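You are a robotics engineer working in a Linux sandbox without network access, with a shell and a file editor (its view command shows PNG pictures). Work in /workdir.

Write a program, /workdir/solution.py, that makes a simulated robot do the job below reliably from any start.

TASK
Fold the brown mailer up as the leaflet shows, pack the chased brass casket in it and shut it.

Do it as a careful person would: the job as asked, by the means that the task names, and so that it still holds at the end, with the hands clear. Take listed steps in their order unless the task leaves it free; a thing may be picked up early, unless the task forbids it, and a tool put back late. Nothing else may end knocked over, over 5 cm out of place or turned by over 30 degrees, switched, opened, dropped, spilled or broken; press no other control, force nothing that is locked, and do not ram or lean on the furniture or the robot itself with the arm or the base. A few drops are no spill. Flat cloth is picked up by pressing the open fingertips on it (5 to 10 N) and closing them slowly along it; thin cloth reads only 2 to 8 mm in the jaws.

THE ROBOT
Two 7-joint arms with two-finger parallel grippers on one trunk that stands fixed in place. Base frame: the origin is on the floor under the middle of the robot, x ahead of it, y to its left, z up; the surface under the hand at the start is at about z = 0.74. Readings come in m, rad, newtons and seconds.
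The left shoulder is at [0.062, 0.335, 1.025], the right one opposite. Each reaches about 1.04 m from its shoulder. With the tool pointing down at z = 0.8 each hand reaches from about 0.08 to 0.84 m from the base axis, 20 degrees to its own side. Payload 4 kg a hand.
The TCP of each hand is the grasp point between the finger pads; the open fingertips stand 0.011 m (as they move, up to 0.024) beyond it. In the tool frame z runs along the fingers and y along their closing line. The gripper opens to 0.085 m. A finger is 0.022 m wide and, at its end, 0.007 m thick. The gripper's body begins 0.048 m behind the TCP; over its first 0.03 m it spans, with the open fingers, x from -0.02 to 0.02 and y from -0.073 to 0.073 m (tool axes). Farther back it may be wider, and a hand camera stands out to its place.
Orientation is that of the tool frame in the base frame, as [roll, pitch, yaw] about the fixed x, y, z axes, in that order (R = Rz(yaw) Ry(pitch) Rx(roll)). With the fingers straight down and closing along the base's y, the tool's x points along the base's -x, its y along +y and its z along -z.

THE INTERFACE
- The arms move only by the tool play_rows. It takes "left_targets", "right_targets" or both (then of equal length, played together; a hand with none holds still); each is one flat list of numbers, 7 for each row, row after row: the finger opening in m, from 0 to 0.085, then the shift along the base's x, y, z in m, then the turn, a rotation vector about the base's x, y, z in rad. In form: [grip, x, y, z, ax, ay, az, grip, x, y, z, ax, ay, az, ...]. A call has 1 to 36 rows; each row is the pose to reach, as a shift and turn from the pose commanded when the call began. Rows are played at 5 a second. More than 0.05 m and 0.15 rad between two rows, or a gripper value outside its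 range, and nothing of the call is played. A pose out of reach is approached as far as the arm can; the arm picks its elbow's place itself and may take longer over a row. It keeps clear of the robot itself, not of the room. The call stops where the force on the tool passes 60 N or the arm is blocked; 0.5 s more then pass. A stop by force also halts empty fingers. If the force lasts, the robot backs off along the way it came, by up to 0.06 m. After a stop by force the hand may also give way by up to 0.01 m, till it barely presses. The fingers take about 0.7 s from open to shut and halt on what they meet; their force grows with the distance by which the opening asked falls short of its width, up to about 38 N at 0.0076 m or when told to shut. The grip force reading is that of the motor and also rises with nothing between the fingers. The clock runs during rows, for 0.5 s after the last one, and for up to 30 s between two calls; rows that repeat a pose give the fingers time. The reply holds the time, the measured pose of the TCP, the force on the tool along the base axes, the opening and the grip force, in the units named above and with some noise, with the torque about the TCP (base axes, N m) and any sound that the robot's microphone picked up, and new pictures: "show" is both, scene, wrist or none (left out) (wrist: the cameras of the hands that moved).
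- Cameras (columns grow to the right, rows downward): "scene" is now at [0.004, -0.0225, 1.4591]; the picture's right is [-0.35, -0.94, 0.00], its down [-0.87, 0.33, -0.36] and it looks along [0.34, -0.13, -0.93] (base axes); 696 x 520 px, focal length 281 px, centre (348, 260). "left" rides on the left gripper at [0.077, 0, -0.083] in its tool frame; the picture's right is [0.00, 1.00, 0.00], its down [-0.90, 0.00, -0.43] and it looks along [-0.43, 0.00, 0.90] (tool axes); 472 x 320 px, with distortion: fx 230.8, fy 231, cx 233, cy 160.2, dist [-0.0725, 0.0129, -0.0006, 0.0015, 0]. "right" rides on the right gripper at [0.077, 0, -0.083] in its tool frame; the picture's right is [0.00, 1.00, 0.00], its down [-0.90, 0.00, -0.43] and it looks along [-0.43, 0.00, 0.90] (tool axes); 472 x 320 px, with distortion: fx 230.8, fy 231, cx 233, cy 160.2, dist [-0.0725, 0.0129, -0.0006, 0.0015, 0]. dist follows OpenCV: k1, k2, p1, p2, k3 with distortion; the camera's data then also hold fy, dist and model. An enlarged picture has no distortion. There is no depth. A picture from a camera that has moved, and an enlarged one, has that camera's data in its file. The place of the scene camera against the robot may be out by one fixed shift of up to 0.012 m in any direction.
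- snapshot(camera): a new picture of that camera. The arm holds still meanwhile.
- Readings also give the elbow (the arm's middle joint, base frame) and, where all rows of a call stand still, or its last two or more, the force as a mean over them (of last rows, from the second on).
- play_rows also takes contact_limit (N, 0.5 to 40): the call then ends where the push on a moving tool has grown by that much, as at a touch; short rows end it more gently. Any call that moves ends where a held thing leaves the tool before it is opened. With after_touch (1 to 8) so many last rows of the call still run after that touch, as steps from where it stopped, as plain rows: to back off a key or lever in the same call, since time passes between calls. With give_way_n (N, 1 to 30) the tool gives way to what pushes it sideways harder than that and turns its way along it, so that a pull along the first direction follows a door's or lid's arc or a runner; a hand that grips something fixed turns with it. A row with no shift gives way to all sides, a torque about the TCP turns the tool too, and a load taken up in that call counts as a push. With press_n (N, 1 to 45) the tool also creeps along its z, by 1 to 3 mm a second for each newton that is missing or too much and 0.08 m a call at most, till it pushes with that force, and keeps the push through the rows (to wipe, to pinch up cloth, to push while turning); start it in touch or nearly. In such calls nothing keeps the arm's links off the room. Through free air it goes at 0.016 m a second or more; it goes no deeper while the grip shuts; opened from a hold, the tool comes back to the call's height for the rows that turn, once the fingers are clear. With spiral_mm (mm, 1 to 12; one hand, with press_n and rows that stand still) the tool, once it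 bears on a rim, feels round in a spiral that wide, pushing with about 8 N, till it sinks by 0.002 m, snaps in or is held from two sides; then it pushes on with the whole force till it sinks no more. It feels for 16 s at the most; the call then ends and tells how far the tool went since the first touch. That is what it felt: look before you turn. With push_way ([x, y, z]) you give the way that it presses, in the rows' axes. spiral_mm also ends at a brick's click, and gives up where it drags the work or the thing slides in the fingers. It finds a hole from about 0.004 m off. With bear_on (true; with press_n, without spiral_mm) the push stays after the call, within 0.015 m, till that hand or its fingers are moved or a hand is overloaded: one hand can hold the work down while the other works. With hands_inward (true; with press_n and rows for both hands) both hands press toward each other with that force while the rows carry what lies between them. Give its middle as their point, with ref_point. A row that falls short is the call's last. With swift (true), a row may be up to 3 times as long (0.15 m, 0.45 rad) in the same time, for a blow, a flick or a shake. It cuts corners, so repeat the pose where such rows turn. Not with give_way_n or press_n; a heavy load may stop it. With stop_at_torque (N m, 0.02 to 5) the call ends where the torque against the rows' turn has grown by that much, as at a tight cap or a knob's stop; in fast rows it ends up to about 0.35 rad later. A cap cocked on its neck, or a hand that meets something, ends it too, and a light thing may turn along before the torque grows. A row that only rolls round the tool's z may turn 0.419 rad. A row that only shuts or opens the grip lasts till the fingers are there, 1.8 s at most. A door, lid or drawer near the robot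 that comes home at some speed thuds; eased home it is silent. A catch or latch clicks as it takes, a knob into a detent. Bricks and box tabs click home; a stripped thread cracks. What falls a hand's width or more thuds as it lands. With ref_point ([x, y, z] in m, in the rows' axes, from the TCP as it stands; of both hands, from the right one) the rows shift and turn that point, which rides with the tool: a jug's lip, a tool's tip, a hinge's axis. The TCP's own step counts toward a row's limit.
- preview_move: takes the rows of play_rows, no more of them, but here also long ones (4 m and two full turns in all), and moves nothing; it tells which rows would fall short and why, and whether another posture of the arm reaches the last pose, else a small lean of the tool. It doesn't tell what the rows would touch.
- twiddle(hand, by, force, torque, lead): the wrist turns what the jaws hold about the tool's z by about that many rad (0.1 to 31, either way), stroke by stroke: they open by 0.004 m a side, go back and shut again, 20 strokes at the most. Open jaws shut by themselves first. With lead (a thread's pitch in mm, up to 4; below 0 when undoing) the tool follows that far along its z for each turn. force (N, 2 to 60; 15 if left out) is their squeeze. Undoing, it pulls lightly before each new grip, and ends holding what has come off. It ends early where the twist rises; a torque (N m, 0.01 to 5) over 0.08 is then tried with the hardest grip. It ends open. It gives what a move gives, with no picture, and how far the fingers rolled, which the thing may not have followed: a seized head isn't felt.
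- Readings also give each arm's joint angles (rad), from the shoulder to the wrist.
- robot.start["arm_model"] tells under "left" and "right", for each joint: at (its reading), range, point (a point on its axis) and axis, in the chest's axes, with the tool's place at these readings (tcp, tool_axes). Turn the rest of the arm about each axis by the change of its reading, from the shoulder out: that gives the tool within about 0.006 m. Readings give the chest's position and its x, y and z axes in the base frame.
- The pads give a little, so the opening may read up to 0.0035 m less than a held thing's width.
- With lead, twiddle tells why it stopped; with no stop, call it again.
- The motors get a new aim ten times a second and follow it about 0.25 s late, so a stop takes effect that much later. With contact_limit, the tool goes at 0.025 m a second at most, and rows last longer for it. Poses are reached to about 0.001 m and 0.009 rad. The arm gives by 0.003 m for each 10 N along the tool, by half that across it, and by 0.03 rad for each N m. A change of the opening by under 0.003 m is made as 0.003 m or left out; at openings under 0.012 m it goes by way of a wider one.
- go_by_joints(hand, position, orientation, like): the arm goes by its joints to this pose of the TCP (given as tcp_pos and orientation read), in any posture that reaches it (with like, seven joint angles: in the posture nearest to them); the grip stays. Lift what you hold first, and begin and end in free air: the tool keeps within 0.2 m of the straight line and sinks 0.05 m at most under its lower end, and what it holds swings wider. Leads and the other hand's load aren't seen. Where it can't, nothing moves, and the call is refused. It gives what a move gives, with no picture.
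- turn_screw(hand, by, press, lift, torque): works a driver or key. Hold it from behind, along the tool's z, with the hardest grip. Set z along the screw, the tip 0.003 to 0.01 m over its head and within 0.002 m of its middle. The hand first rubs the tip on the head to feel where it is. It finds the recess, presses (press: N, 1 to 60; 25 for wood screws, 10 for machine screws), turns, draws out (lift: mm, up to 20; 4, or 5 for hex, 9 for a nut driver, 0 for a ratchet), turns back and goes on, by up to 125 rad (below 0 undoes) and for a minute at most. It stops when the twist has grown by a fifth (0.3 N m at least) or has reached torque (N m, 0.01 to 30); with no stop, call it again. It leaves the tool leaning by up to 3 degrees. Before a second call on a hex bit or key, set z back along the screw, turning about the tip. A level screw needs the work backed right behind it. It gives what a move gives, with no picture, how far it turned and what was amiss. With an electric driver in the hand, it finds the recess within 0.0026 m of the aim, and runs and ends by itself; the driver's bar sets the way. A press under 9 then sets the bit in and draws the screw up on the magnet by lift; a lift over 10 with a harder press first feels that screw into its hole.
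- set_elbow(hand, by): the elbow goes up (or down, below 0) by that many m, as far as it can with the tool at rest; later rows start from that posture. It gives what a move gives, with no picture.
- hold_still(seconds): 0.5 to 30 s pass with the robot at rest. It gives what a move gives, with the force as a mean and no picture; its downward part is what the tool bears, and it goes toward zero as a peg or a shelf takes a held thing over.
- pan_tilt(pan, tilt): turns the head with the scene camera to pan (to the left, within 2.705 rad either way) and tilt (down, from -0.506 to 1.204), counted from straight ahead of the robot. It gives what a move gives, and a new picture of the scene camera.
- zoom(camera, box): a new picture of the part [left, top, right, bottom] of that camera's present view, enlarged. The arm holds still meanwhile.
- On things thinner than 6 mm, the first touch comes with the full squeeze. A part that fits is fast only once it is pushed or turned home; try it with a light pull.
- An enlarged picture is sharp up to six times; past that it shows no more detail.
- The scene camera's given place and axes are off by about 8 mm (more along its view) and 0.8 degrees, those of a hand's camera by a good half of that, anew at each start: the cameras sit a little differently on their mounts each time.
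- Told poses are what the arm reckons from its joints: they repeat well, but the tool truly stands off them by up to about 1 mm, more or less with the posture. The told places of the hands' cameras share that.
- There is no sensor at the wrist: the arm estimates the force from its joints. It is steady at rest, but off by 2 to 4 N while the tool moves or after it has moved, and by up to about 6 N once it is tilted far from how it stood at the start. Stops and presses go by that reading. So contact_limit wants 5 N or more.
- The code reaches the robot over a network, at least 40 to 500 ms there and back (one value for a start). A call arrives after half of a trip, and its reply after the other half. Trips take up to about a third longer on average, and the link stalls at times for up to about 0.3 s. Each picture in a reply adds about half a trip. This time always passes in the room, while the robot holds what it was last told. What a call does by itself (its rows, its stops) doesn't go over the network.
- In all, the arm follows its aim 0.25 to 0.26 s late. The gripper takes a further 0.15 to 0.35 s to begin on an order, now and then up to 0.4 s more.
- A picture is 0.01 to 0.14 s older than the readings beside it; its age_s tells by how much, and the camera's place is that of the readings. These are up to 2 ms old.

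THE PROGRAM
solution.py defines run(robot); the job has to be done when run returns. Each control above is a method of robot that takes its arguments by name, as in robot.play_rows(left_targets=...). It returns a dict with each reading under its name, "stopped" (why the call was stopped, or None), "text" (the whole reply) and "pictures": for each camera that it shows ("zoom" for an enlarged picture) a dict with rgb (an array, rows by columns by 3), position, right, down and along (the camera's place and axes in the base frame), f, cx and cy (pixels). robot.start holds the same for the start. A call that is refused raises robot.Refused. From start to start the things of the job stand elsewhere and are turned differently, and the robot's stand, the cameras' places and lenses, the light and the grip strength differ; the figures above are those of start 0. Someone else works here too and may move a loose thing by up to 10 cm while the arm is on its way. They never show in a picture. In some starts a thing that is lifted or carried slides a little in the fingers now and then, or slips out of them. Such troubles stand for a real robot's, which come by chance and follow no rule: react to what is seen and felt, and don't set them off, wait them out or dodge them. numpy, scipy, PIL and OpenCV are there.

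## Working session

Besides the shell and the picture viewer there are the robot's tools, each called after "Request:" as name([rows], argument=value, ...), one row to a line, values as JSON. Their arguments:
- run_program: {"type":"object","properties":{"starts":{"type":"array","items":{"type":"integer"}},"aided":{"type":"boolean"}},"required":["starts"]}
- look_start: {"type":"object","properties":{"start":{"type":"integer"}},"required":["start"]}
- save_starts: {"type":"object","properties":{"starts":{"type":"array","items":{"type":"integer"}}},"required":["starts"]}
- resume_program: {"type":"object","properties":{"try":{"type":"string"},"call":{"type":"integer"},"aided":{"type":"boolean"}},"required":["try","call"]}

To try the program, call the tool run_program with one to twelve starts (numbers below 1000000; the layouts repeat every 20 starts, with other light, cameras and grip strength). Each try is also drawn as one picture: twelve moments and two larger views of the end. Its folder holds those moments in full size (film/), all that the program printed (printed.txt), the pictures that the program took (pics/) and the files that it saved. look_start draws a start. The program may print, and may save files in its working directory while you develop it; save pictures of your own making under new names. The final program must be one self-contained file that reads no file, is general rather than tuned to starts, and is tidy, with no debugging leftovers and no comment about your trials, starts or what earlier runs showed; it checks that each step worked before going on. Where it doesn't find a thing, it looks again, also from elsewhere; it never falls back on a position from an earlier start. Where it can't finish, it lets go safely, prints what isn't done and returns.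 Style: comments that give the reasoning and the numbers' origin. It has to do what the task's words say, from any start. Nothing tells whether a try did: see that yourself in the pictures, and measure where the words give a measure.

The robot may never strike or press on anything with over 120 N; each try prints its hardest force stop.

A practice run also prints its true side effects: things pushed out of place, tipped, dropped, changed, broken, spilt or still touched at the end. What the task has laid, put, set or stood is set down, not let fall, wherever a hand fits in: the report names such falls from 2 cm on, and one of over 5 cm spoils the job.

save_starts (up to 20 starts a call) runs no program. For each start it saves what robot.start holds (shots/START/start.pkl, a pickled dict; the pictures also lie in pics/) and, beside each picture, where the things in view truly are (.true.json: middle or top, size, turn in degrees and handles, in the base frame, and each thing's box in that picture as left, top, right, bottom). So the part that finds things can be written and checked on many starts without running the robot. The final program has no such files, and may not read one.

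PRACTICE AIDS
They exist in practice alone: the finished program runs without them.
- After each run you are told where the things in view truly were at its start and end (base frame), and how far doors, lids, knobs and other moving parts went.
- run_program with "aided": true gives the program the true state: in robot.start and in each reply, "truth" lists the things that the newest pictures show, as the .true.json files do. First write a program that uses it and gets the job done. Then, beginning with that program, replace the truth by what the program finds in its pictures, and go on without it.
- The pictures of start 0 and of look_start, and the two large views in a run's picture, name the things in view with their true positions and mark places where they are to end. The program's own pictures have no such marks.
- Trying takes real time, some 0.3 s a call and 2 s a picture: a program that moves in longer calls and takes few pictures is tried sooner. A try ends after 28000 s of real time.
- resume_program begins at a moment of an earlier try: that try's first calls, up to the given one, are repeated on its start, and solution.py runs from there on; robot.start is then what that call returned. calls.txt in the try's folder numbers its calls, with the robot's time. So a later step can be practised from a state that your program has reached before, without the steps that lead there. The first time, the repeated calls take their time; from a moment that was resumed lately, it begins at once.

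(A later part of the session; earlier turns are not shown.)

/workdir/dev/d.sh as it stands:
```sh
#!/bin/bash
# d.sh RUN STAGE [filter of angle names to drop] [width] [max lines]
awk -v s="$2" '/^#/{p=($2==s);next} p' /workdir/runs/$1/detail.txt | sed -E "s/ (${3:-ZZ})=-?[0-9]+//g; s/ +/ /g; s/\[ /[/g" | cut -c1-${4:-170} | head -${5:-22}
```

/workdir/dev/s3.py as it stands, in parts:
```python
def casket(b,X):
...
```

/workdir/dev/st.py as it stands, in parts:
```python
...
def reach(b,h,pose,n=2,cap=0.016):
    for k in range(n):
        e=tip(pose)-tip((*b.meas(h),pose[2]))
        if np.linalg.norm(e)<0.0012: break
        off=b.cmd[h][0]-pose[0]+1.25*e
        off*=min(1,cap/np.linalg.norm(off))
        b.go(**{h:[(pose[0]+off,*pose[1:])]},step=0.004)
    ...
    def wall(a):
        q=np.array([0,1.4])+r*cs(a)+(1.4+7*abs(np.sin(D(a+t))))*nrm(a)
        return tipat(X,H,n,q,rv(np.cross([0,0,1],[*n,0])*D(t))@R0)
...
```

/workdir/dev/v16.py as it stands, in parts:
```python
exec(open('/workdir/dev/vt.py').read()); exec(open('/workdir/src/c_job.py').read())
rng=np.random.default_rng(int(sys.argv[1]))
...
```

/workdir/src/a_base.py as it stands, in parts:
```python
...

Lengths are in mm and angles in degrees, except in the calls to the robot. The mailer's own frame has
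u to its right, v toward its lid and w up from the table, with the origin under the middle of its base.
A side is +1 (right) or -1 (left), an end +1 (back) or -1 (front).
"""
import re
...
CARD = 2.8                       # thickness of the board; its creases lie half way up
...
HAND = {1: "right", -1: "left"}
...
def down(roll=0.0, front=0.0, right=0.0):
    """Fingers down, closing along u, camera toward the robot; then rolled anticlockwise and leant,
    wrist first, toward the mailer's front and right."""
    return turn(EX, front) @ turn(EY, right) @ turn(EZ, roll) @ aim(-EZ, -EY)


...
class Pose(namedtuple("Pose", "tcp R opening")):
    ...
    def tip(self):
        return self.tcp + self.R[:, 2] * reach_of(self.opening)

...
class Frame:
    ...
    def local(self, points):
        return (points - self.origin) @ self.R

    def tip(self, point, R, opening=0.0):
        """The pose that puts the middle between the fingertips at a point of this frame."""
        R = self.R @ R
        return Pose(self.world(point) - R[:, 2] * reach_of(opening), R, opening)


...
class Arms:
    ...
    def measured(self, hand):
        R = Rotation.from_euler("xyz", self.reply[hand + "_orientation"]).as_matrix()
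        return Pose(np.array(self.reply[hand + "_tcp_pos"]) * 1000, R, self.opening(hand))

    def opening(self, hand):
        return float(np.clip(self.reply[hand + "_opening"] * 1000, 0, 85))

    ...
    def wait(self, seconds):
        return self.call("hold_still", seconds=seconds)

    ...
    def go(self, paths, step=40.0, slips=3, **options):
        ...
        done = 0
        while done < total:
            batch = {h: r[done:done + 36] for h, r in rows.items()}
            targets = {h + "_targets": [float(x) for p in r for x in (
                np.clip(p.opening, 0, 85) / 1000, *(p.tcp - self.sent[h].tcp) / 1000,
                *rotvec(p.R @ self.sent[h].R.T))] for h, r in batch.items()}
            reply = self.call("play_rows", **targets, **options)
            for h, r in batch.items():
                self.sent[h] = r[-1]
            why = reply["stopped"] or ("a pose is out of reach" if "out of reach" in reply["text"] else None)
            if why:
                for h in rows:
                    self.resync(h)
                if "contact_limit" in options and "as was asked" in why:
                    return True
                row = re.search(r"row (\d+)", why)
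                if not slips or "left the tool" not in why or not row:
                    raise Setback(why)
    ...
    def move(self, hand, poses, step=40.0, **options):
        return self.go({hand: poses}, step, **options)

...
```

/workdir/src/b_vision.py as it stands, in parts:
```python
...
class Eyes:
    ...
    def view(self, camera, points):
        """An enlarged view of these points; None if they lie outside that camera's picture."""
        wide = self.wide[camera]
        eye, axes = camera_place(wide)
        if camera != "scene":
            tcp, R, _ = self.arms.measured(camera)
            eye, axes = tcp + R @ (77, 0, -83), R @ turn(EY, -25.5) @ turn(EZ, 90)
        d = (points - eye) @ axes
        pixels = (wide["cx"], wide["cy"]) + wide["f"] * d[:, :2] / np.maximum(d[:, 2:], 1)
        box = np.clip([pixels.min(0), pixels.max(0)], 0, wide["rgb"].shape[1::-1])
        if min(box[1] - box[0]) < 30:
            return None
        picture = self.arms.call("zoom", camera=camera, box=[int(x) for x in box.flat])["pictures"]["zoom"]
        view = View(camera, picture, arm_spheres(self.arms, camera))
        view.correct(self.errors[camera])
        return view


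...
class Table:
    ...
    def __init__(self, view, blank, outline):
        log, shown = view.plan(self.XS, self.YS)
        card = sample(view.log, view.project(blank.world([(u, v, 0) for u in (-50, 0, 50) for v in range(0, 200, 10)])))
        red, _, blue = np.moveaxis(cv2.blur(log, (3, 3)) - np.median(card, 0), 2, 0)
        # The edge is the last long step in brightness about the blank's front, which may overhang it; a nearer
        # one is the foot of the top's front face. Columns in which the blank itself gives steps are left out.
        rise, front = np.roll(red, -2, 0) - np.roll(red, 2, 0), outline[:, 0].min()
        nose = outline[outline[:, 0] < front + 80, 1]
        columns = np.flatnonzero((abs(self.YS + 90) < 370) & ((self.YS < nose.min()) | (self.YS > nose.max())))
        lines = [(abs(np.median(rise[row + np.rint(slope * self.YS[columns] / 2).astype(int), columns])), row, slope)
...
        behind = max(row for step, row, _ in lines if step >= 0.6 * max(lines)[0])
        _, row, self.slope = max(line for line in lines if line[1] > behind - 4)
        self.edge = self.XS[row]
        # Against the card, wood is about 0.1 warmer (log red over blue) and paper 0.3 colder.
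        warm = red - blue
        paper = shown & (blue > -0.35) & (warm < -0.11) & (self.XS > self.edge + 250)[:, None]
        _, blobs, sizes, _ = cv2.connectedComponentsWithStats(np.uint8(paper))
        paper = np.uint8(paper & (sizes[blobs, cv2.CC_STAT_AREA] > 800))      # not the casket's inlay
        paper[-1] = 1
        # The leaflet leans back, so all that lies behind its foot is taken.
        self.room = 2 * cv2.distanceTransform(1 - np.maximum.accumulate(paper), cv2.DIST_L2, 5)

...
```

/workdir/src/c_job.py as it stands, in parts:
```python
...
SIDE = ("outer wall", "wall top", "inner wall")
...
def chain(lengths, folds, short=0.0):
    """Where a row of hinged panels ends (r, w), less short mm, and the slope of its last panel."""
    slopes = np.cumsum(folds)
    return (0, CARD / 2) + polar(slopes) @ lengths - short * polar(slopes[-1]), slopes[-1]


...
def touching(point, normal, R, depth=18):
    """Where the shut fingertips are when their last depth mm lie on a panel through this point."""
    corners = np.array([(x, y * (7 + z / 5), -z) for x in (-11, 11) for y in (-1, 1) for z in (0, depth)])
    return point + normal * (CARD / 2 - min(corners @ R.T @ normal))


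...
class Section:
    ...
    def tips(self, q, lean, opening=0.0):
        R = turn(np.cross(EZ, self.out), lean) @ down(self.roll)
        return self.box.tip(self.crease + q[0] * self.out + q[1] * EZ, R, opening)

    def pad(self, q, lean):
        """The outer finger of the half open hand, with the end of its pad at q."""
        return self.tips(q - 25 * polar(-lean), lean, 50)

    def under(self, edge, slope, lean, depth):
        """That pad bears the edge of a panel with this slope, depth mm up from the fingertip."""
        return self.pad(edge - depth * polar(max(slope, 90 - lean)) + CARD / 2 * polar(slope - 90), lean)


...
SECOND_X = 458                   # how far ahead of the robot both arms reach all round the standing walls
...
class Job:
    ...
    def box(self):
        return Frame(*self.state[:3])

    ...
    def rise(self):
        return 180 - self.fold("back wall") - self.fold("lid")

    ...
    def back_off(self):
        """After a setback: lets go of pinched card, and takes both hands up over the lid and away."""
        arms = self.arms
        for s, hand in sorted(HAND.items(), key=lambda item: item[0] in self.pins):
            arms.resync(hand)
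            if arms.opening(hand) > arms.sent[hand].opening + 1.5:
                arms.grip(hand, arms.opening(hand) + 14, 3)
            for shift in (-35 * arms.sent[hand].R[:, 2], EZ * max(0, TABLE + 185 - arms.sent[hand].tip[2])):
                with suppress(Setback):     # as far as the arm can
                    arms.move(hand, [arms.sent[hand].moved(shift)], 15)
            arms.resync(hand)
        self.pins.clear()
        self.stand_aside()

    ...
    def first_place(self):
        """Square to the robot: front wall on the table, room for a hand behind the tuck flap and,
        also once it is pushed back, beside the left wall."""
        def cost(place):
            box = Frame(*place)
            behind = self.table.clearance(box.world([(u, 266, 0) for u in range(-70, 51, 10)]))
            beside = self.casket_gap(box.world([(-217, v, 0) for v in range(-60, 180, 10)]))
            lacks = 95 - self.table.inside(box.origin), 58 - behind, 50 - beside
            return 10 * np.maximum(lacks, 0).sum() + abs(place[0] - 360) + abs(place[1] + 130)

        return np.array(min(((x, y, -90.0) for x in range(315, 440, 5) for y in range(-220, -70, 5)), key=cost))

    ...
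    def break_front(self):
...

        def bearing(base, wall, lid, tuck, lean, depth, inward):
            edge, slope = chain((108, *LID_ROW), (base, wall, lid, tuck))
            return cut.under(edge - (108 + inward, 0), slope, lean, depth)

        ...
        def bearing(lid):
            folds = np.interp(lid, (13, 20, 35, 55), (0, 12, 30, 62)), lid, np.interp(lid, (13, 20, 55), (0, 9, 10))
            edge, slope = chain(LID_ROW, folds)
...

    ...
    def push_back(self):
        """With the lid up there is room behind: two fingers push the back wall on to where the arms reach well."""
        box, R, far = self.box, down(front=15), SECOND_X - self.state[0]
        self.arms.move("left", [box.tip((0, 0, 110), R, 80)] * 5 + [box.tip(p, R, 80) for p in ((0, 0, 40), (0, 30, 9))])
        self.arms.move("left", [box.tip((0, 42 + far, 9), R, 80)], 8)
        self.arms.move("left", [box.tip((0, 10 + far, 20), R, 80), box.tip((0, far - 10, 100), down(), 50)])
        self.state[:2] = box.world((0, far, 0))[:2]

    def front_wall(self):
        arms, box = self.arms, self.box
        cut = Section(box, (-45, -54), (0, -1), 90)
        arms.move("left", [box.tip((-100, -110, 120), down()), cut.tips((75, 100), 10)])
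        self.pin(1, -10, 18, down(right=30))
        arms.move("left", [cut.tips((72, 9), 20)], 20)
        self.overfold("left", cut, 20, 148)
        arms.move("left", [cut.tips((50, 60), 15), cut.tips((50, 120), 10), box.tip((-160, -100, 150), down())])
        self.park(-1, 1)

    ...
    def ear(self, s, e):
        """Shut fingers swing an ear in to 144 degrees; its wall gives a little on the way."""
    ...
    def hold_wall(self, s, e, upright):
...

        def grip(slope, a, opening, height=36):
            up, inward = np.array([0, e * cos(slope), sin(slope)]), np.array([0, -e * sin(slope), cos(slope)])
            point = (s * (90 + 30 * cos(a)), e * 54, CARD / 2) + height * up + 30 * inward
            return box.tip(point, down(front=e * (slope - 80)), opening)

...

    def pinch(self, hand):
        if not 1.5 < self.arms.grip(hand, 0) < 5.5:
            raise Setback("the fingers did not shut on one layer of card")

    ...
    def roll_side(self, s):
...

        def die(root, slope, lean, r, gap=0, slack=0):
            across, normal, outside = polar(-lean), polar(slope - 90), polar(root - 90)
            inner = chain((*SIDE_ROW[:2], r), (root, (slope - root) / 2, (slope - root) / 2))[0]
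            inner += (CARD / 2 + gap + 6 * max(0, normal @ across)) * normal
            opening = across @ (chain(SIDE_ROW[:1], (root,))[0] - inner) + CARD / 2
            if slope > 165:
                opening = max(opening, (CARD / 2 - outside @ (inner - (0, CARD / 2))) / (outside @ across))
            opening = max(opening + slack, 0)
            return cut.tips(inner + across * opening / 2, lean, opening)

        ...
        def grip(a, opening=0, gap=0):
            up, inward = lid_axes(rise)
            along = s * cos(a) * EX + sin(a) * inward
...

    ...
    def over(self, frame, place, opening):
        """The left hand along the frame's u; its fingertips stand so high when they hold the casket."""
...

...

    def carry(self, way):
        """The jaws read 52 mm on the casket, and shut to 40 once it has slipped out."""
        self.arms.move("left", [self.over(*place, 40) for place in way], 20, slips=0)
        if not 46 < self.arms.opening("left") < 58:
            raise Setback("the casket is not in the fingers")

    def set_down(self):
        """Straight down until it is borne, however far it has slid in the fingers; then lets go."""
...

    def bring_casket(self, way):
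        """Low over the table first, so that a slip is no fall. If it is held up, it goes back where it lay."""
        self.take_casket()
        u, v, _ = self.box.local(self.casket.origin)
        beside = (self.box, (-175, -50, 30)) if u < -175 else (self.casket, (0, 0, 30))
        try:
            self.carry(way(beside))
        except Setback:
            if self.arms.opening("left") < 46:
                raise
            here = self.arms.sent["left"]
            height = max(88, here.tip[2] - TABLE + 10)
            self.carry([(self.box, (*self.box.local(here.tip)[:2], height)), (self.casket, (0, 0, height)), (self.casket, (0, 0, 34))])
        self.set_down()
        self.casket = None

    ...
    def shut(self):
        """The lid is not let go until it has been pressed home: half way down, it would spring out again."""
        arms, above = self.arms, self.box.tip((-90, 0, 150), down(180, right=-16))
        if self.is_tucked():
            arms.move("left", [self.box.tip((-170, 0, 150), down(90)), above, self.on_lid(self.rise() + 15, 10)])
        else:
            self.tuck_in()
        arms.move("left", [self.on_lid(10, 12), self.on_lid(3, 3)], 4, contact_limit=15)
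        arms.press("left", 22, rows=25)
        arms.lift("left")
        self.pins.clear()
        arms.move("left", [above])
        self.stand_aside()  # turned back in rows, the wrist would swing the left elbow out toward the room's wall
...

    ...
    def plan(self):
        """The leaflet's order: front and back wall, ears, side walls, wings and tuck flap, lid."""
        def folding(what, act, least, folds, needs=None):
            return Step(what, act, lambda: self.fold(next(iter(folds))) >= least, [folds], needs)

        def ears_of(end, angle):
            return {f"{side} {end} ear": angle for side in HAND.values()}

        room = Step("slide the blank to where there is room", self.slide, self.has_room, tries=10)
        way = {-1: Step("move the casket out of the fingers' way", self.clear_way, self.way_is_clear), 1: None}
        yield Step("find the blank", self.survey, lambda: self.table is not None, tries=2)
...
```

View /workdir/runs/058_start29/film.png

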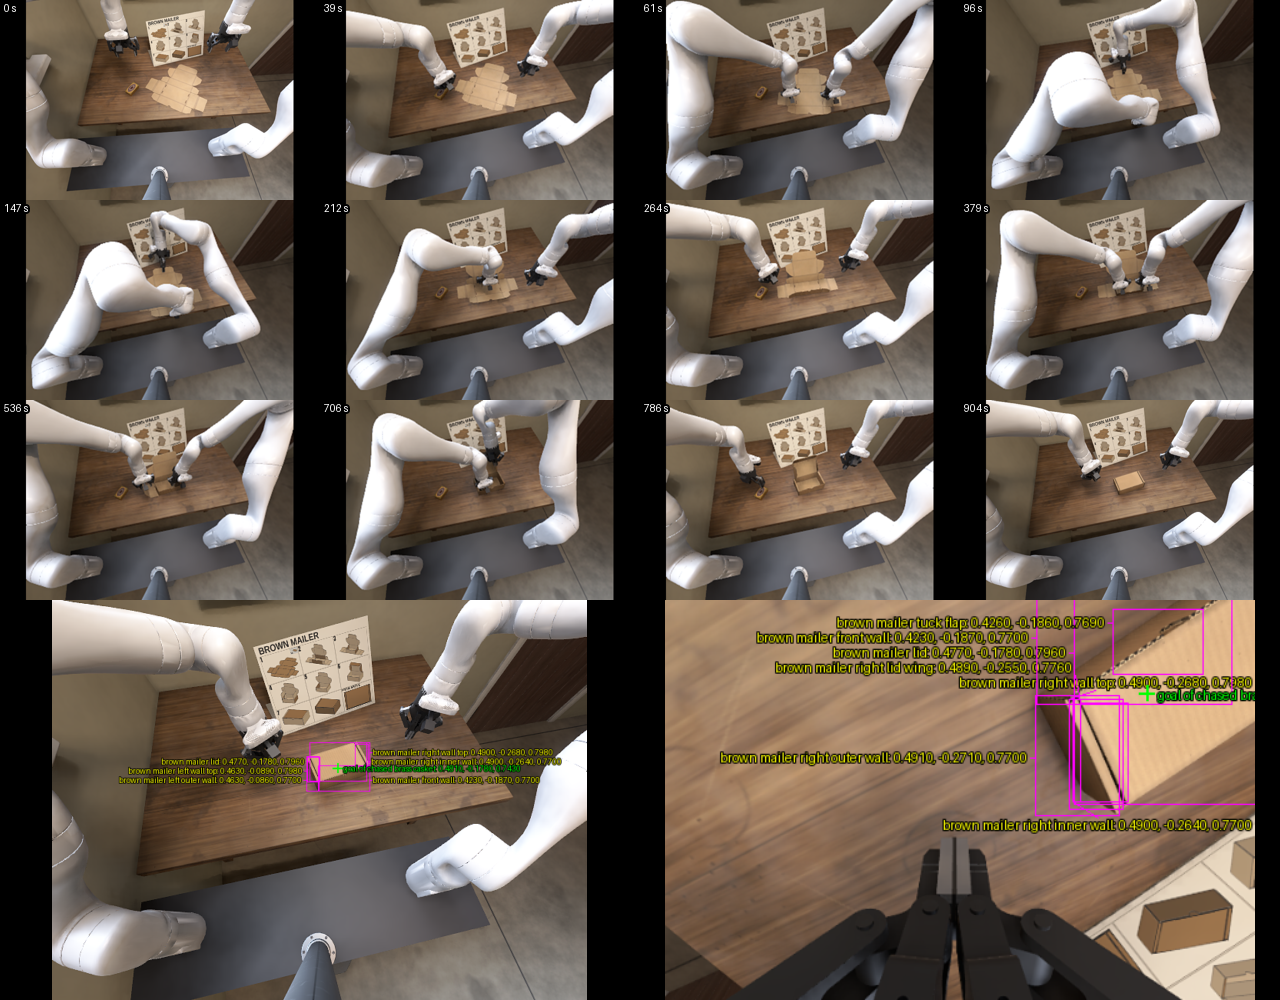

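```bash
cd /workdir && sed -n 995p runs/058_start36/solution.py; for s in 36 39; do grep -h "break_front\|back_wall" runs/058_start$s/log.txt | cut -c1-150; dev/d.sh 058_start$s back_wall ZZ 420 30 | grep -B1 -A3 "out of reach" | cut -c1-400; done; dev/d.sh 058_start30 back_wall ZZ 150 14;  grep -h "break_front" runs/058_start30/log.txt
```

```text
            arms.move("right", [cut.pad((220, 8), 15), cut.pad((216, 3), 25)], 25)
4 c48 t96 break_front [ 396.4 -133.2  -89.8] e [ 1.8 -1.4  0.4] FW=16+3 L=7-0 TF=1+2 
  SETBACK back_wall c54 a pose is out of reach [1444, 995, 196, 183]
5 c64 t131 back_wall [ 390.8 -132.7  -90.1] e [ 1.7 -1.4  0.3] BW=1-2 L=6-0 RBE=0+1 LBE=0-1 
6 c89 t196 back_wall [ 390.7 -133.5  -90. ] e [ 1.3 -1.5  0.2] BW=81-0 L=-16-1 RBE=-6+4 LBE=-6+2 
53 108 play r [-0.2 247.8 111.6] o49.5 F[1.9 0.3 -0.7] | FW=16 L=7 | [-1.6 1.5 -0.3] 0 
54 110 play r [0.7 247.9 11.8] o50.1 F[4. 1.2 -1.2] | FW=16 L=6 | [-1.6 1.2 -0.3] 0 right hand out of reach, approached as far as the arm can: row 6 (row 6: joint 4 at its end (1 is at the shoulder); short by 0.001
55 111 play r [0.7 248. 16.3] o49.5 F[2.4 -0.7 -1.5] | FW=16 L=6 | [-1.6 1.2 -0.3] 0 right hand out of reach, approached as far as the arm can: row 1 (row 1: joint 4 at its end (1 is at the shoulder); short by 0.008
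56 116 play r [0.5 248.8 72.3] o49.5 F[4.4 0.4 0.6] | FW=16 L=6 | [-1.4 1.2 -0.2] 0 right hand out of reach, approached as far as the arm can: row 5 (row 5: joint 4, 6 at its end (1 is at the shoulder); short by 0.
57 118 play l [-0. -35.2 17.2] o0.0 F[1.4 0.1 2.2] | FW=16 L=6 | [-7.3 1.8 -0.5] 1 
58 121 play l [0.5 -34.8 196.3] o0.0 F[2.2 -1.2 2.6] | FW=16 L=6 | [-7.2 1.8 -0.5] 1 
59 126 go_b r [276.8 32.3 225.2] o49.5 F[3. 0.4 -0.4] | FW=16 L=6 | [-7.3 1.9 -0.5] 1 
5 c57 t93 break_front [ 396.2 -131.4  -89.8] e [ 1.  -0.2  0.1] FW=16-2 L=8-1 TF=1+3 
  SETBACK back_wall c63 a pose is out of reach [1444, 995, 196, 183]
6 c73 t127 back_wall [ 390.5 -132.3  -89.9] e [ 0.5 -0.3  0.1] BW=-0+1 L=8-2 RBE=0-3 LBE=0-1 
7 c97 t185 back_wall [ 390.7 -133.5  -89.9] e [ 0.7 -0.5  0.1] BW=81+0 L=-16-1 RBE=-6+2 LBE=-6+2 
62 104 play r [0.7 249.8 112.7] o49.9 F[-0.3 0.8 -0.4] | FW=16 L=8 | [-0.4 -0.3 -0.1] 0 
63 107 play r [0.4 247.5 12.6] o49.7 F[-1.7 1.4 1.8] | FW=16 L=8 | [-0.4 -0.6 -0.1] 0 right hand out of reach, approached as far as the arm can: row 6 (row 6: joint 4 at its end (1 is at the shoulder); short by 0.001
64 108 play r [0.3 248.2 15.9] o49.9 F[-0.2 2.3 0.3] | FW=16 L=8 | [-0.4 -0.6 -0.1] 0 right hand out of reach, approached as far as the arm can: row 1 (row 1: joint 4 at its end (1 is at the shoulder); short by 0.008
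65 113 play r [-0.5 248.4 72.9] o49.9 F[-0.7 0.2 0.1] | FW=16 L=8 | [-0.2 -0.6 -0.2] 0 right hand out of reach, approached as far as the arm can: row 5 (row 5: joint 4, 6 at its end (1 is at the shoulder); short by 0.
66 114 play l [-0. -34.5 15.9] o0.0 F[-0.4 0.2 0.6] | FW=16 L=8 | [-6.2 -0.6 -0.2] 0 
67 117 play l [0.5 -35.1 195.7] o0.0 F[-0.6 -0.6 -0.6] | FW=16 L=8 | [-6.2 -0.6 -0.2] 0 
68 122 go_b r [279.6 33.1 224.7] o49.9 F[-1.5 1.7 0.7] | FW=16 L=8 | [-6.2 -0.6 -0.2] 0 
59 112 play l [0.7 -20.3 13. ] o0.0 F[1. 1.5 0.6] | FW=14 L=10 | [0.2 -0.3 0.1] 0 
60 113 play l [1. -20.5 7. ] o0.0 F[1.2 0.6 4.2] | FW=14 L=10 | [0.2 -0.4 0.1] 0 stopped in row 5 (left hand): the force on the tool changed by as muc
61 114 play l [1.1 -19.8 6.4] o0.0 F[-8.8 -5.4 37.2] | FW=14 L=10 | [0.5 -0.5 0.1] 0 
62 118 play r [0.2 249.2 109.8] o49.5 F[1. -1. -1.9] | FW=14 L=10 | [0.5 -0.8 0.1] 0 
63 121 play r [0.2 247. 12.3] o49.9 F[1.1 0.1 -1.4] | FW=14 L=8 | [0.5 -0.8 0.1] 0 
64 122 play r [0.2 243.7 12. ] o49.5 F[-1.5 0.7 0.5] | FW=14 L=8 | [0.5 -0.8 0.1] 0 stopped in row 3 (right hand): the force on the tool changed by as
65 130 play r [0.5 -2.6 173.6] o49.9 F[-0.7 0.8 -0.2] | BW=80 FW=14 L=32 | [0.8 -1. 0.1] 0 
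66 132 play r [-0.8 -2.7 172. ] o49.9 F[2.5 0.7 -0.4] | BW=81 FW=14 L=32 | [0.8 -1. 0.1] 0 
67 134 play r [-0.7 115.4 217.2] o49.5 F[0.8 -2. -0.9] | BW=37 FW=14 L=15 | [0.6 -1.1 0.1] 0 
68 137 play r [-0.6 249. 42.5] o0.0 F[1.4 0.3 -1.3] | BW=37 FW=14 L=15 | [0.7 -1.2 0.2] 0 
69 140 play r [-0.4 129.5 32.7] o0.0 F[0.6 -0.3 -0.7] | BW=56 FW=14 L=18 | [0.8 -1.2 0.1] 0 
70 144 play r [-1.2 23.3 34.5] o0.0 F[1.6 11.4 6.7] | BW=135 FW=14 L=-25 | [0.7 -1.3 0.2] 0 
71 145 play r [-1.1 19.6 32.4] o0.0 F[-2.5 18.5 5. ] | BW=140 FW=14 LBE=-9 L=-32 RBE=-9 | [0.7 -1.3 0.2] 0 
72 146 play r [-0.4 15.9 32.8] o0.0 F[-2.1 17.2 5.5] | BW=142 FW=14 LBE=-16 L=-36 RBE=-16 | [0.7 -1.3 0.2] 0 
5 c57 t105 break_front [ 388.2 -164.6  -88.5] e [-0.2  0.3 -0.1] FW=14-1 L=10-0 TF=1+2 
```

```bash
cd /workdir && python3 - <<'E'
def sub(f,a,b):
    s=open(f).read(); assert s.count(a)==1,(f,a,s.count(a)); open(f,'w').write(s.replace(a,b))
J='src/c_job.py'
sub(J,"cut.pad((216, 3), 25)], 25)","cut.pad((216, 3), 20)], 25)")
sub(J,"range(315, 440, 5)","range(315, 405, 5)")
E
cat src/a_base.py src/b_vision.py src/c_job.py > /tmp/f.py; awk 'length>120{print FILENAME":"FNR": "$0}' src/a_base.py src/b_vision.py src/c_job.py; python3 -m pyflakes /tmp/f.py 2>&1 | head; python3 -m pycodestyle --max-line-length=120 /tmp/f.py 2>&1 | head -3
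for r in runs/05[578]_*; do echo -n "${r:5} "; grep "^casket" $r/detail.txt | grep -o "(\[.*" | uniq | head -3 | tr '\n' ' '; echo; done | cut -c1-130 | head -24
```

```text
src/b_vision.py:258:                  for row in np.flatnonzero((abs(self.XS - front + 20) < 100) & (self.XS > 130)) for slope in np.arange(-0.04, 0.041, 0.01)]
src/c_job.py:19:     return [{f"{HAND[s]} {name}": a for name, a in zip(SIDE, angles)} for angles in (*folds, (51, 46, 58), (51, 56, 25), (15, 80, 20))]
src/c_job.py:295:         arc = [chain(lengths, t * np.array(folds))[0] + (-6, floor - CARD / 2) for t in np.linspace(0, 1, 19)[1:] ** 1.3]
src/c_job.py:340:             return cut.under(edge - (np.interp(lid, (15, 35), (4, 0)), 0), slope, 25, np.interp(lid, (15, 35), (25, 27)))
src/c_job.py:357:         arms.move("right", [cut.tips((116, 45), 25), cut.tips((146, 150), 10), self.box.tip((230, 150, 200), down(-90))])
src/c_job.py:364:         self.arms.move("left", [box.tip((0, 0, 110), R, 80)] * 5 + [box.tip(p, R, 80) for p in ((0, 0, 40), (0, 30, 9))])
src/c_job.py:446:         keys = [(3, 8.5, 14, 20), (12, 12, 25, 20), (25, 14, 28, 12), (40, 12, 25, 12), (60, 10, 20, 18), (94, 10, 12, 22)]
src/c_job.py:490:             keys = [(50, 128, 25, 45, 10, 15), (65, 165, 28, 45, 0, 5), (80, 185, 28, 45, 0, 0), (88, 200, 25, 45, 0, 0)]
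src/c_job.py:650:             self.carry([(self.box, (*self.box.local(here.tip)[:2], height)), (self.casket, (0, 0, height)), (self.casket, (0, 0, 34))])
python3.13: No module named pyflakes
python3.13: No module named pycodestyle
055_start20 ([0.482, 0.148, 0.756], -176.0) ([0.48, 0.204, 0.756], -88.0) ([0.46, -0.129, 0.759], -83.0) 
055_start22 ([0.421, 0.274, 0.756], 143.0) ([0.462, -0.15, 0.759], 92.0) 
055_start23 ([0.418, 0.166, 0.756], -116.0) ([0.417, 0.202, 0.756], -91.0) ([0.459, -0.129, 0.759], -86.0) 
055_start24 ([0.444, 0.188, 0.756], -119.0) ([0.467, -0.137, 0.759], -90.0) 
055_start25 ([0.408, 0.206, 0.756], -35.0) ([0.459, -0.131, 0.759], -85.0) 
055_start26 ([0.464, 0.247, 0.756], 113.0) 
057_start27 ([0.429, 0.223, 0.756], 130.0) ([0.464, -0.137, 0.759], 96.0) 
057_start29 ([0.473, 0.155, 0.756], 142.0) ([0.405, 0.006, 0.756], 96.0) ([0.459, -0.17, 0.759], 94.0) 
057_start31 ([0.442, 0.222, 0.756], 110.0) ([0.46, -0.133, 0.759], 92.0) 
057_start33 ([0.419, 0.208, 0.756], 87.0) ([0.418, 0.087, 0.756], 91.0) ([0.42, 0.083, 0.756], 91.0) 
057_start35 ([0.402, 0.182, 0.756], 173.0) ([0.457, -0.129, 0.759], 94.0) 
057_start36 ([0.482, 0.241, 0.756], 25.0) 
057_start38 ([0.466, 0.178, 0.756], 32.0) ([0.508, 0.261, 0.756], 32.0) ([0.465, -0.143, 0.759], 94.0) 
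057_start39 
058_start21 ([0.472, 0.204, 0.756], 112.0) ([0.458, -0.145, 0.759], 91.0) 
058_start26 ([0.464, 0.247, 0.756], 113.0) ([0.464, -0.14, 0.759], 93.0) 
058_start28 ([0.355, 0.221, 0.756], -42.0) ([0.46, -0.136, 0.759], -87.0) 
058_start29 ([0.473, 0.155, 0.756], 142.0) ([0.466, -0.18, 0.759], 98.0) 
058_start30 ([0.509, 0.154, 0.756], -97.0) ([0.46, -0.167, 0.759], -82.0) 
058_start35 ([0.402, 0.182, 0.756], 173.0) ([0.458, -0.13, 0.759], 96.0) 
058_start36 ([0.482, 0.241, 0.756], 25.0) ([0.465, -0.139, 0.759], 93.0) 
058_start39 ([0.527, 0.199, 0.756], -119.0) ([0.461, -0.137, 0.759], -85.0) 
```

```bash
cd /workdir && python3 - <<'E'
def sub(f,a,b):
    s=open(f).read(); assert s.count(a)==1,(f,a,s.count(a)); open(f,'w').write(s.replace(a,b))
A='src/a_base.py'; V='src/b_vision.py'; J='src/c_job.py'
sub(A,'''Lengths are in mm and angles''','''The program fits a jointed model of the blank to the pictures of all three cameras. After each step it
does so again: that tells whether the fold took, and where the next step has to start from.

Lengths are in mm and angles''')
sub(A,'''A side is +1 (right) or -1 (left), an end +1 (back) or -1 (front).
''','''A side is +1 (right) or -1 (left), an end +1 (back) or -1 (front). The sizes of the blank and the casket
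are measured ones, those of the hands are the robot's data, and the waypoints follow from the two.
''')
sub(A,'''        self.sent[h] = r[-1]
''','''        self.sent[h] = r[-1]
''')
sub(V,'''        lines = [(abs(np.median(rise[row + np.rint(slope * self.YS[columns] / 2).astype(int), columns])), row, slope)
                 for row in np.flatnonzero((abs(self.XS - front + 20) < 100) & (self.XS > 130)) for slope in np.arange(-0.04, 0.041, 0.01)]
''','''        rows = np.flatnonzero((abs(self.XS - front + 20) < 100) & (self.XS > 130))
        lines = [(abs(np.median(rise[row + np.rint(slope * self.YS[columns] / 2).astype(int), columns])), row, slope)
                 for row in rows for slope in np.arange(-0.04, 0.041, 0.01)]
''')
sub(V,'''            tcp, R, _ = self.arms.measured(camera)
''','''            tcp, R, _ = self.arms.measured(camera)          # the camera's mount, from the robot's data
''')
sub(J,'''    return [{f"{HAND[s]} {name}": a for name, a in zip(SIDE, angles)} for angles in (*folds, (51, 46, 58), (51, 56, 25), (15, 80, 20))]
''','''    sprung = (51, 46, 58), (51, 56, 25), (15, 80, 20)
    return [{f"{HAND[s]} {name}": a for name, a in zip(SIDE, angles)} for angles in (*folds, *sprung)]
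''')
sub(J,'''    """Where the shut fingertips are when their last depth mm lie on a panel through this point."""
''','''    """Where the shut fingertips are when their last depth mm lie on a panel through this point.
    Together they end in 22 by 14 mm, and thicken toward the knuckles."""
''')
sub(J,'''        arc = [chain(lengths, t * np.array(folds))[0] + (-6, floor - CARD / 2) for t in np.linspace(0, 1, 19)[1:] ** 1.3]
''','''        parts = np.linspace(0, 1, 19)[1:] ** 1.3        # aimed 6 mm into the card, the arm's give keeps the pad pressed
        arc = [chain(lengths, t * np.array(folds))[0] + (-6, floor - CARD / 2) for t in parts]
''')
sub(J,'''            return cut.under(edge - (np.interp(lid, (15, 35), (4, 0)), 0), slope, 25, np.interp(lid, (15, 35), (25, 27)))
''','''            inward, depth = np.interp(lid, (15, 35), (4, 0)), np.interp(lid, (15, 35), (25, 27))
            return cut.under(edge - (inward, 0), slope, 25, depth)
''')
sub(J,'''        arms.move("right", [cut.tips((116, 45), 25), cut.tips((146, 150), 10), self.box.tip((230, 150, 200), down(-90))])
''','''        clear = self.box.tip((230, 150, 200), down(-90))
        arms.move("right", [cut.tips((116, 45), 25), cut.tips((146, 150), 10), clear])
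''')
sub(J,'''        box, R, far = self.box, down(front=15), SECOND_X - self.state[0]
        self.arms.move("left", [box.tip((0, 0, 110), R, 80)] * 5 + [box.tip(p, R, 80) for p in ((0, 0, 40), (0, 30, 9))])
        self.arms.move("left", [box.tip((0, 42 + far, 9), R, 80)], 8)
        self.arms.move("left", [box.tip((0, 10 + far, 20), R, 80), box.tip((0, far - 10, 100), down(), 50)])
''','''        arms, box, R, far = self.arms, self.box, down(front=15), SECOND_X - self.state[0]
        arms.move("left", [box.tip((0, 0, 110), R, 80)] * 5 + [box.tip(p, R, 80) for p in ((0, 0, 40), (0, 30, 9))])
        arms.move("left", [box.tip((0, 42 + far, 9), R, 80)], 8)
        arms.move("left", [box.tip((0, 10 + far, 20), R, 80), box.tip((0, far - 10, 100), down(), 50)])
''')
sub(J,'''    def front_wall(self):
''','''    def front_wall(self):
        """Shut fingers go under the wall's raised edge and push it over, beside its notch."""
''')
sub(J,'''        keys = [(3, 8.5, 14, 20), (12, 12, 25, 20), (25, 14, 28, 12), (40, 12, 25, 12), (60, 10, 20, 18), (94, 10, 12, 22)]
''','''        keys = [(3, 8.5, 14, 20), (12, 12, 25, 20), (25, 14, 28, 12), (40, 12, 25, 12), (60, 10, 20, 18),
                (94, 10, 12, 22)]
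''')
sub(J,'''            keys = [(50, 128, 25, 45, 10, 15), (65, 165, 28, 45, 0, 5), (80, 185, 28, 45, 0, 0), (88, 200, 25, 45, 0, 0)]
''','''            keys = [(50, 128, 25, 45, 10, 15), (65, 165, 28, 45, 0, 5), (80, 185, 28, 45, 0, 0),
                    (88, 200, 25, 45, 0, 0)]
''')
sub(J,'''            self.carry([(self.box, (*self.box.local(here.tip)[:2], height)), (self.casket, (0, 0, height)), (self.casket, (0, 0, 34))])
''','''            above = self.box, (*self.box.local(here.tip)[:2], height)
            self.carry([above, (self.casket, (0, 0, height)), (self.casket, (0, 0, 34))])
''')
sub(J,'''        def die(root, slope, lean, r, gap=0, slack=0):
''','''        def die(root, slope, lean, r, gap=0, slack=0):
            """One pad on the outer wall, the other r along the inner wall, which has this slope."""
''')
sub(J,'''        def bearing(base, wall, lid, tuck, lean, depth, inward):
''','''        def bearing(base, wall, lid, tuck, lean, depth, inward):
            """The pad under the tuck flap's edge; the base is 108 mm deep."""
''')
sub(J,'''        def grip(slope, a, opening, height=36):
''','''        def grip(slope, a, opening, height=36):
            """On the ear, 30 mm from its crease, for this slope of the wall and this fold of the ear."""
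''')
sub(J,'''    def pinch(self, hand):
''','''    def pinch(self, hand):
        """One layer reads about 3 mm between the pads."""
''')
sub(J,'''        """The leaflet's order: front and back wall, ears, side walls, wings and tuck flap, lid."""
''','''        """The leaflet's order: front and back wall, ears, side walls, wings and tuck flap, lid. Each fold is
        given with the angle to which it springs back, and the least at which the next step still works."""
''')
sub(J,'''        arms.wait(3)        # long enough for a lid that will not hold to creep open''','''        arms.wait(3)        # with that move, long enough for a lid that will not hold to creep open''')
sub(J,'''        """Square to the robot: front wall on the table, room for a hand behind the tuck flap and,
        also once it is pushed back, beside the left wall."""''','''        """Square to the robot: 40 mm of the front wall on the table, room for a hand behind the tuck flap and,
        also once it is pushed back, beside the left wall. From x = 400 on the tuck flap is out of reach."""''')
E
awk 'length>120{print FILENAME":"FNR": "$0}' src/a_base.py src/b_vision.py src/c_job.py; cat dev/b.sh; cat src/a_base.py src/b_vision.py src/c_job.py > /tmp/f.py; python3 - <<'E'
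import ast,re,collections
s=open('/tmp/f.py').read(); t=ast.parse(s)
names=[n.name for n in ast.walk(t) if isinstance(n,(ast.FunctionDef,ast.ClassDef))]+[x.id for n in t.body if isinstance(n,ast.Assign) for tt in n.targets for x in ast.walk(tt) if isinstance(x,ast.Name)]+['re','namedtuple','suppress','partial']
print([n for n in set(names) if len(re.findall(r'\b'+n+r'\b',s))<2])
for f in ast.walk(t):
    if isinstance(f,ast.FunctionDef):
        st={x.id for x in ast.walk(f) if isinstance(x,ast.Name) and isinstance(x.ctx,ast.Store)}|{a.arg for a in f.args.args}; ld={x.id for x in ast.walk(f) if isinstance(x,ast.Name) and isinstance(x.ctx,ast.Load)}
        u=st-ld-{'_','self'}
        if u: print(f.name,u)
print(len(re.findall(r'\n\n\n\n',s)), re.findall(r'.*[ \t]\n',s)[:3])
E
grep -n -B3 -A1 "^# -----" /tmp/f.py | head -60 | cut -c1-70
```

```text
#!/bin/bash
cd /workdir; cat "$@" > solution.py; python3 -c "import ast;ast.parse(open('solution.py').read())"
['run']
back_off {'s'}
bring_casket {'v'}
0 []
29-    """A step did not go as planned."""
30-
31-
32:# ---------------------------------------------------------------- 
33-
--
116-        return Pose(self.world(point) - R[:, 2] * reach_of(opening
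117-
118-
119:# ----------------------------------------------------------------
120-
--
229-            self.move(hand, [pose.moved(past * min(1, 22 / np.lina
230-
231-
232:# ----------------------------------------------------------------
233-
--
335-        return chosen, flat[chosen], points[chosen], along
336-
337-
338:# ----------------------------------------------------------------
339-
--
447-        return view
448-
449-
450:# ----------------------------------------------------------------
451-
--
509-        return self.room[tuple(cells.astype(int).T)].min()
510-
511-
512:# ----------------------------------------------------------------
513-
--
652-    return state
653-
654-
655:# ----------------------------------------------------------------
656-
--
704-        return self.pad(edge - depth * polar(max(slope, 90 - lean)
705-
706-
707:# ----------------------------------------------------------------
708-
```

```bash
cd /workdir && python3 - <<'E'
def sub(f,a,b):
    s=open(f).read(); assert s.count(a)==1,(f,a,s.count(a)); open(f,'w').write(s.replace(a,b))
J='src/c_job.py'
sub(J,'''        """After a setback: lets go of pinched card, and takes both hands up over the lid and away."""
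        arms = self.arms
        for s, hand in sorted(HAND.items(), key=lambda item: item[0] in self.pins):
''','''        """After a setback: lets go of what is held, and takes both hands up over the lid and away.
        A hand that pins the card leaves last."""
        arms = self.arms
        if self.holds_casket():
            with suppress(Setback):
                self.set_down()
        for hand in (HAND[s] for s in sorted(HAND, key=self.pins.__contains__)):
''')
sub(J,'''    def carry(self, way):
        """The jaws read 52 mm on the casket, and shut to 40 once it has slipped out."""
        self.arms.move("left", [self.over(*place, 40) for place in way], 20, slips=0)
        if not 46 < self.arms.opening("left") < 58:
''','''    def holds_casket(self):
        """The jaws read 52 mm on the casket, and shut to the 40 asked once it has slipped out."""
        return self.arms.sent["left"].opening < 41 and 46 < self.arms.opening("left") < 58

    def carry(self, way):
        self.arms.move("left", [self.over(*place, 40) for place in way], 20, slips=0)
        if not self.holds_casket():
''')
sub(J,'''        u, v, _ = self.box.local(self.casket.origin)
        beside = (self.box, (-175, -50, 30)) if u < -175 else (self.casket, (0, 0, 30))
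''','''        far = self.box.local(self.casket.origin)[0] < -175
        beside = (self.box, (-175, -50, 30)) if far else (self.casket, (0, 0, 30))
''')
sub(J,'''            if self.arms.opening("left") < 46:
                raise
''','''            if not self.holds_casket():
                raise
''')
sub(J,"key=self.pins.__contains__","key=lambda s: s in self.pins")
E
dev/b.sh src/a_base.py src/b_vision.py src/c_job.py; awk 'length>120' solution.py; grep -n -i "truth\|pickle\|open(\|start [0-9]\|trial\|earlier run\|debug" solution.py; wc -l solution.py; cp solution.py dev/final_v1.py
```

```text
1493 solution.py
```

Request:
run_program(starts=[112,114,117,100,102,103,104,105,116,119])

```text
start 112: the program ran to its end; ended at 823 s after 339 calls; force stops 0; side effects: none; picture: runs/059_start112/film.png
truly, at the start (base frame, m): brown mailer middle [0.465, -0.12, 0.741], turned -109.0 degrees; chased brass casket middle [0.531, 0.255, 0.756], turned -119.0 degrees; brown mailer inside top [0.468, -0.121, 0.743], turned -109.0 degrees; brown mailer right back ear middle [0.505, -0.254, 0.741], turned to 0.0 degrees (shut 90.0, open 0.0); brown mailer back wall middle [0.543, -0.147, 0.741], turned to -0.0 degrees (shut 90.0, open 0.0); brown mailer right outer wall middle [0.425, -0.235, 0.741], turned to -0.0 degrees (shut 90.0, open 0.0); brown mailer right lid wing middle [0.587, -0.27, 0.741], turned to 0.0 degrees (shut 90.0, open 0.0); brown mailer right wall top middle [0.415, -0.266, 0.741], turned to 0.0 degrees (shut 90.0, open 0.0); brown mailer lid middle [0.619, -0.173, 0.741], turned to -0.0 degrees (shut 90.0, open 0.0); brown mailer right inner wall middle [0.405, -0.295, 0.741], turned to 0.0 degrees (shut 90.0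, open 0.0); brown mailer right front ear middle [0.351, -0.201, 0.741], turned to -0.0 degrees (shut 90.0, open 0.0); brown mailer front wall middle [0.387, -0.093, 0.741], turned to 0.0 degrees (shut 90.0, open 0.0); brown mailer left back ear middle [0.578, -0.039, 0.741], turned to 0.0 degrees (shut 90.0, open 0.0); brown mailer tuck flap middle [0.692, -0.198, 0.741], turned to -0.0 degrees (shut 90.0, open 0.0); brown mailer left lid wing middle [0.653, -0.076, 0.741], turned to 0.0 degrees (shut 90.0, open 0.0); brown mailer left outer wall middle [0.504, -0.004, 0.741], turned to -0.0 degrees (shut 90.0, open 0.0)
truly, at the end (base frame, m): brown mailer middle [0.476, -0.138, 0.741], turned -86.0 degrees; chased brass casket middle [0.47, -0.139, 0.759], turned -88.0 degrees; brown mailer inside top [0.48, -0.138, 0.743], turned -86.0 degrees; brown mailer right wall top middle [0.481, -0.228, 0.798], turned to 92.7 degrees (shut 90.0, open 0.0); brown mailer left wall top middle [0.47, -0.048, 0.798], turned to 93.0 degrees (shut 90.0, open 0.0); brown mailer right front ear middle [0.451, -0.23, 0.769], turned to 89.5 degrees (shut 90.0, open 0.0); brown mailer right outer wall middle [0.482, -0.231, 0.77], turned to 89.5 degrees (shut 90.0, open 0.0); brown mailer left outer wall middle [0.47, -0.045, 0.77], turned to 89.5 degrees (shut 90.0, open 0.0); brown mailer right inner wall middle [0.481, -0.224, 0.77], turned to 86.5 degrees (shut 90.0, open 0.0); brown mailer left front ear middle [0.44, -0.05, 0.769], turned to 89.5 degrees (shut 90.0, open 0.0); brown mailer right lid wing middle [0.481, -0.216, 0.776], turned to 101.8 degrees (shut 90.0, open 0.0); brown mailer left inner wall middle [0.47, -0.052, 0.77], turned to 86.3 degrees (shut 90.0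, open 0.0); brown mailer left lid wing middle [0.472, -0.06, 0.776], turned to 101.9 degrees (shut 90.0, open 0.0); brown mailer left back ear middle [0.5, -0.046, 0.768], turned to 89.5 degrees (shut 90.0, open 0.0); brown mailer right back ear middle [0.511, -0.226, 0.768], turned to 89.5 degrees (shut 90.0, open 0.0); brown mailer lid middle [0.476, -0.138, 0.796], turned to 91.5 degrees (shut 90.0, open 0.0)
truly, parts that move: brown mailer right back ear turns from 90 (shut) to 0 (open) degrees: 0 at the start, -12.9 to 141.7 on the way, 89.5 at the end; brown mailer back wall turns from 90 (shut) to 0 (open) degrees: -0 at the start, -1.1 to 141 on the way, 91 at the end; brown mailer right outer wall turns from 90 (shut) to 0 (open) degrees: -0 at the start, -0 to 90.4 on the way, 89.5 at the end; brown mailer right lid wing turns from 90 (shut) to 0 (open) degrees: 0 at the start, -1.4 to 172 on the way, 101.8 at the end; brown mailer right wall top turns from 90 (shut) to 0 (open) degrees: 0 at the start, 0 to 98.2 on the way, 92.7 at the end; brown mailer lid turns from 90 (shut) to 0 (open) degrees: -0 at the start, -61.2 to 91.5 on the way, 91.5 at the end; brown mailer right inner wall turns from 90 (shut) to 0 (open) degrees: 0 at the start, 0 to 108.9 on the way, 86.5 at the end; brown mailer right front ear turns from 90 (shut) to 0 (open) degrees: -0 at the start, -25.7 to 144.4 on the way, 89.5 at the end
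The mailer is folded, packed and shut.

start 114: the program ran to its end; ended at 883 s after 345 calls; force stops 0; side effects: none; picture: runs/059_start114/film.png
truly, at the start (base frame, m): brown mailer middle [0.382, -0.059, 0.741], turned -61.0 degrees; chased brass casket middle [0.394, 0.219, 0.756], turned -38.0 degrees; brown mailer inside top [0.385, -0.057, 0.743], turned -61.0 degrees; brown mailer left lid wing middle [0.474, 0.111, 0.741], turned to 0.0 degrees (shut 90.0, open 0.0); brown mailer right inner wall middle [0.472, -0.22, 0.741], turned to 0.0 degrees (shut 90.0, open 0.0); brown mailer right wall top middle [0.457, -0.193, 0.741], turned to 0.0 degrees (shut 90.0, open 0.0); brown mailer right back ear middle [0.508, -0.118, 0.741], turned to 0.0 degrees (shut 90.0, open 0.0); brown mailer right outer wall middle [0.441, -0.165, 0.741], turned to -0.0 degrees (shut 90.0, open 0.0); brown mailer right lid wing middle [0.575, -0.068, 0.741], turned to 0.0 degrees (shut 90.0, open 0.0); brown mailer left back ear middle [0.397, 0.08, 0.741], turned to 0.0 degrees (shut 90.0, open 0.0); brown mailer tuck flap middle [0.591, 0.059, 0.741], turned to -0.0 degrees (shut 90.0, open 0.0); brown mailer right front ear middle [0.367, -0.198, 0.741], turned to -0.0 degrees (shut 90.0, open 0.0); brown mailer lid middle [0.524, 0.021, 0.741], turned to -0.0 degrees (shut 90.0, open 0.0); leaflet middle [0.769, -0.156, 0.873], turned -105.0 degrees; brown mailer back wall middle [0.454, -0.018, 0.741], turned to -0.0 degrees (shut 90.0, open 0.0); brown mailer left wall top middle [0.306, 0.075, 0.741], turned to 0.0 degrees (shut 90.0, open 0.0)
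truly, at the end (base frame, m): brown mailer middle [0.47, -0.13, 0.741], turned -84.0 degrees; chased brass casket middle [0.463, -0.131, 0.759], turned -85.0 degrees; brown mailer inside top [0.474, -0.13, 0.743], turned -84.0 degrees; brown mailer left wall top middle [0.461, -0.041, 0.798], turned to 92.9 degrees (shut 90.0, open 0.0); brown mailer right wall top middle [0.48, -0.22, 0.798], turned to 92.9 degrees (shut 90.0, open 0.0); brown mailer left outer wall middle [0.46, -0.037, 0.77], turned to 89.5 degrees (shut 90.0, open 0.0); brown mailer right outer wall middle [0.48, -0.223, 0.77], turned to 89.5 degrees (shut 90.0, open 0.0); brown mailer left inner wall middle [0.461, -0.044, 0.77], turned to 86.3 degrees (shut 90.0, open 0.0); brown mailer left back ear middle [0.49, -0.037, 0.768], turned to 89.5 degrees (shut 90.0, open 0.0); brown mailer left front ear middle [0.43, -0.044, 0.769], turned to 89.5 degrees (shut 90.0, open 0.0); brown mailer left lid wing middle [0.463, -0.053, 0.776], turned to 101.9 degrees (shut 90.0, open 0.0); brown mailer right inner wall middle [0.48, -0.216, 0.77], turned to 86.3 degrees (shut 90.0, open 0.0); brown mailer right lid wing middle [0.479, -0.207, 0.776], turned to 101.9 degrees (shut 90.0, open 0.0); brown mailer right back ear middle [0.51, -0.217, 0.768], turned to 89.5 degrees (shut 90.0, open 0.0); brown mailer lid middle [0.471, -0.13, 0.796], turned to 91.5 degrees (shut 90.0, open 0.0); brown mailer front wall middle [0.416, -0.136, 0.77], turned to 89.4 degrees (shut 90.0, open 0.0)
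truly, parts that move: brown mailer left lid wing turns from 90 (shut) to 0 (open) degrees: 0 at the start, -1.6 to 172 on the way, 101.9 at the end; brown mailer right inner wall turns from 90 (shut) to 0 (open) degrees: 0 at the start, -1.5 to 109.4 on the way, 86.3 at the end; brown mailer right wall top turns from 90 (shut) to 0 (open) degrees: 0 at the start, 0 to 98.4 on the way, 92.9 at the end; brown mailer right back ear turns from 90 (shut) to 0 (open) degrees: 0 at the start, -17.5 to 142.3 on the way, 89.5 at the end; brown mailer right outer wall turns from 90 (shut) to 0 (open) degrees: -0 at the start, -0 to 90.4 on the way, 89.5 at the end; brown mailer right lid wing turns from 90 (shut) to 0 (open) degrees: 0 at the start, -1.5 to 172 on the way, 101.9 at the end; brown mailer left back ear turns from 90 (shut) to 0 (open) degrees: 0 at the start, -17.5 to 144.4 on the way, 89.5 at the end; brown mailer tuck flap turns from 90 (shut) to 0 (open) degrees: -0 at the start, -0.1 to 102.8 on the way, 88 at the end
The mailer is folded, packed and shut.

start 117: the program ran to its end; ended at 727 s after 331 calls; force stops 0; side effects: none; picture: runs/059_start117/film.png
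truly, at the start (base frame, m): brown mailer middle [0.373, -0.172, 0.741], turned -70.0 degrees; chased brass casket middle [0.392, 0.19, 0.756], turned -85.0 degrees; brown mailer inside top [0.377, -0.171, 0.743], turned -70.0 degrees; brown mailer left lid wing middle [0.491, -0.019, 0.741], turned to 0.0 degrees (shut 90.0, open 0.0); leaflet middle [0.743, -0.042, 0.873], turned -93.0 degrees; brown mailer left back ear middle [0.409, -0.038, 0.741], turned to 0.0 degrees (shut 90.0, open 0.0); brown mailer tuck flap middle [0.599, -0.089, 0.741], turned to -0.0 degrees (shut 90.0, open 0.0); brown mailer lid middle [0.526, -0.116, 0.741], turned to -0.0 degrees (shut 90.0, open 0.0); brown mailer right inner wall middle [0.437, -0.346, 0.741], turned to 0.0 degrees (shut 90.0, open 0.0); brown mailer right wall top middle [0.426, -0.317, 0.741], turned to 0.0 degrees (shut 90.0, open 0.0); brown mailer right outer wall middle [0.415, -0.287, 0.741], turned to -0.0 degrees (shut 90.0, open 0.0); brown mailer right front ear middle [0.336, -0.307, 0.741], turned to -0.0 degrees (shut 90.0, open 0.0); brown mailer right back ear middle [0.488, -0.251, 0.741], turned to 0.0 degrees (shut 90.0, open 0.0); brown mailer back wall middle [0.45, -0.144, 0.741], turned to -0.0 degrees (shut 90.0, open 0.0); brown mailer left inner wall middle [0.309, 0.001, 0.741], turned to 0.0 degrees (shut 90.0, open 0.0); brown mailer left wall top middle [0.319, -0.028, 0.741], turned to 0.0 degrees (shut 90.0, open 0.0)
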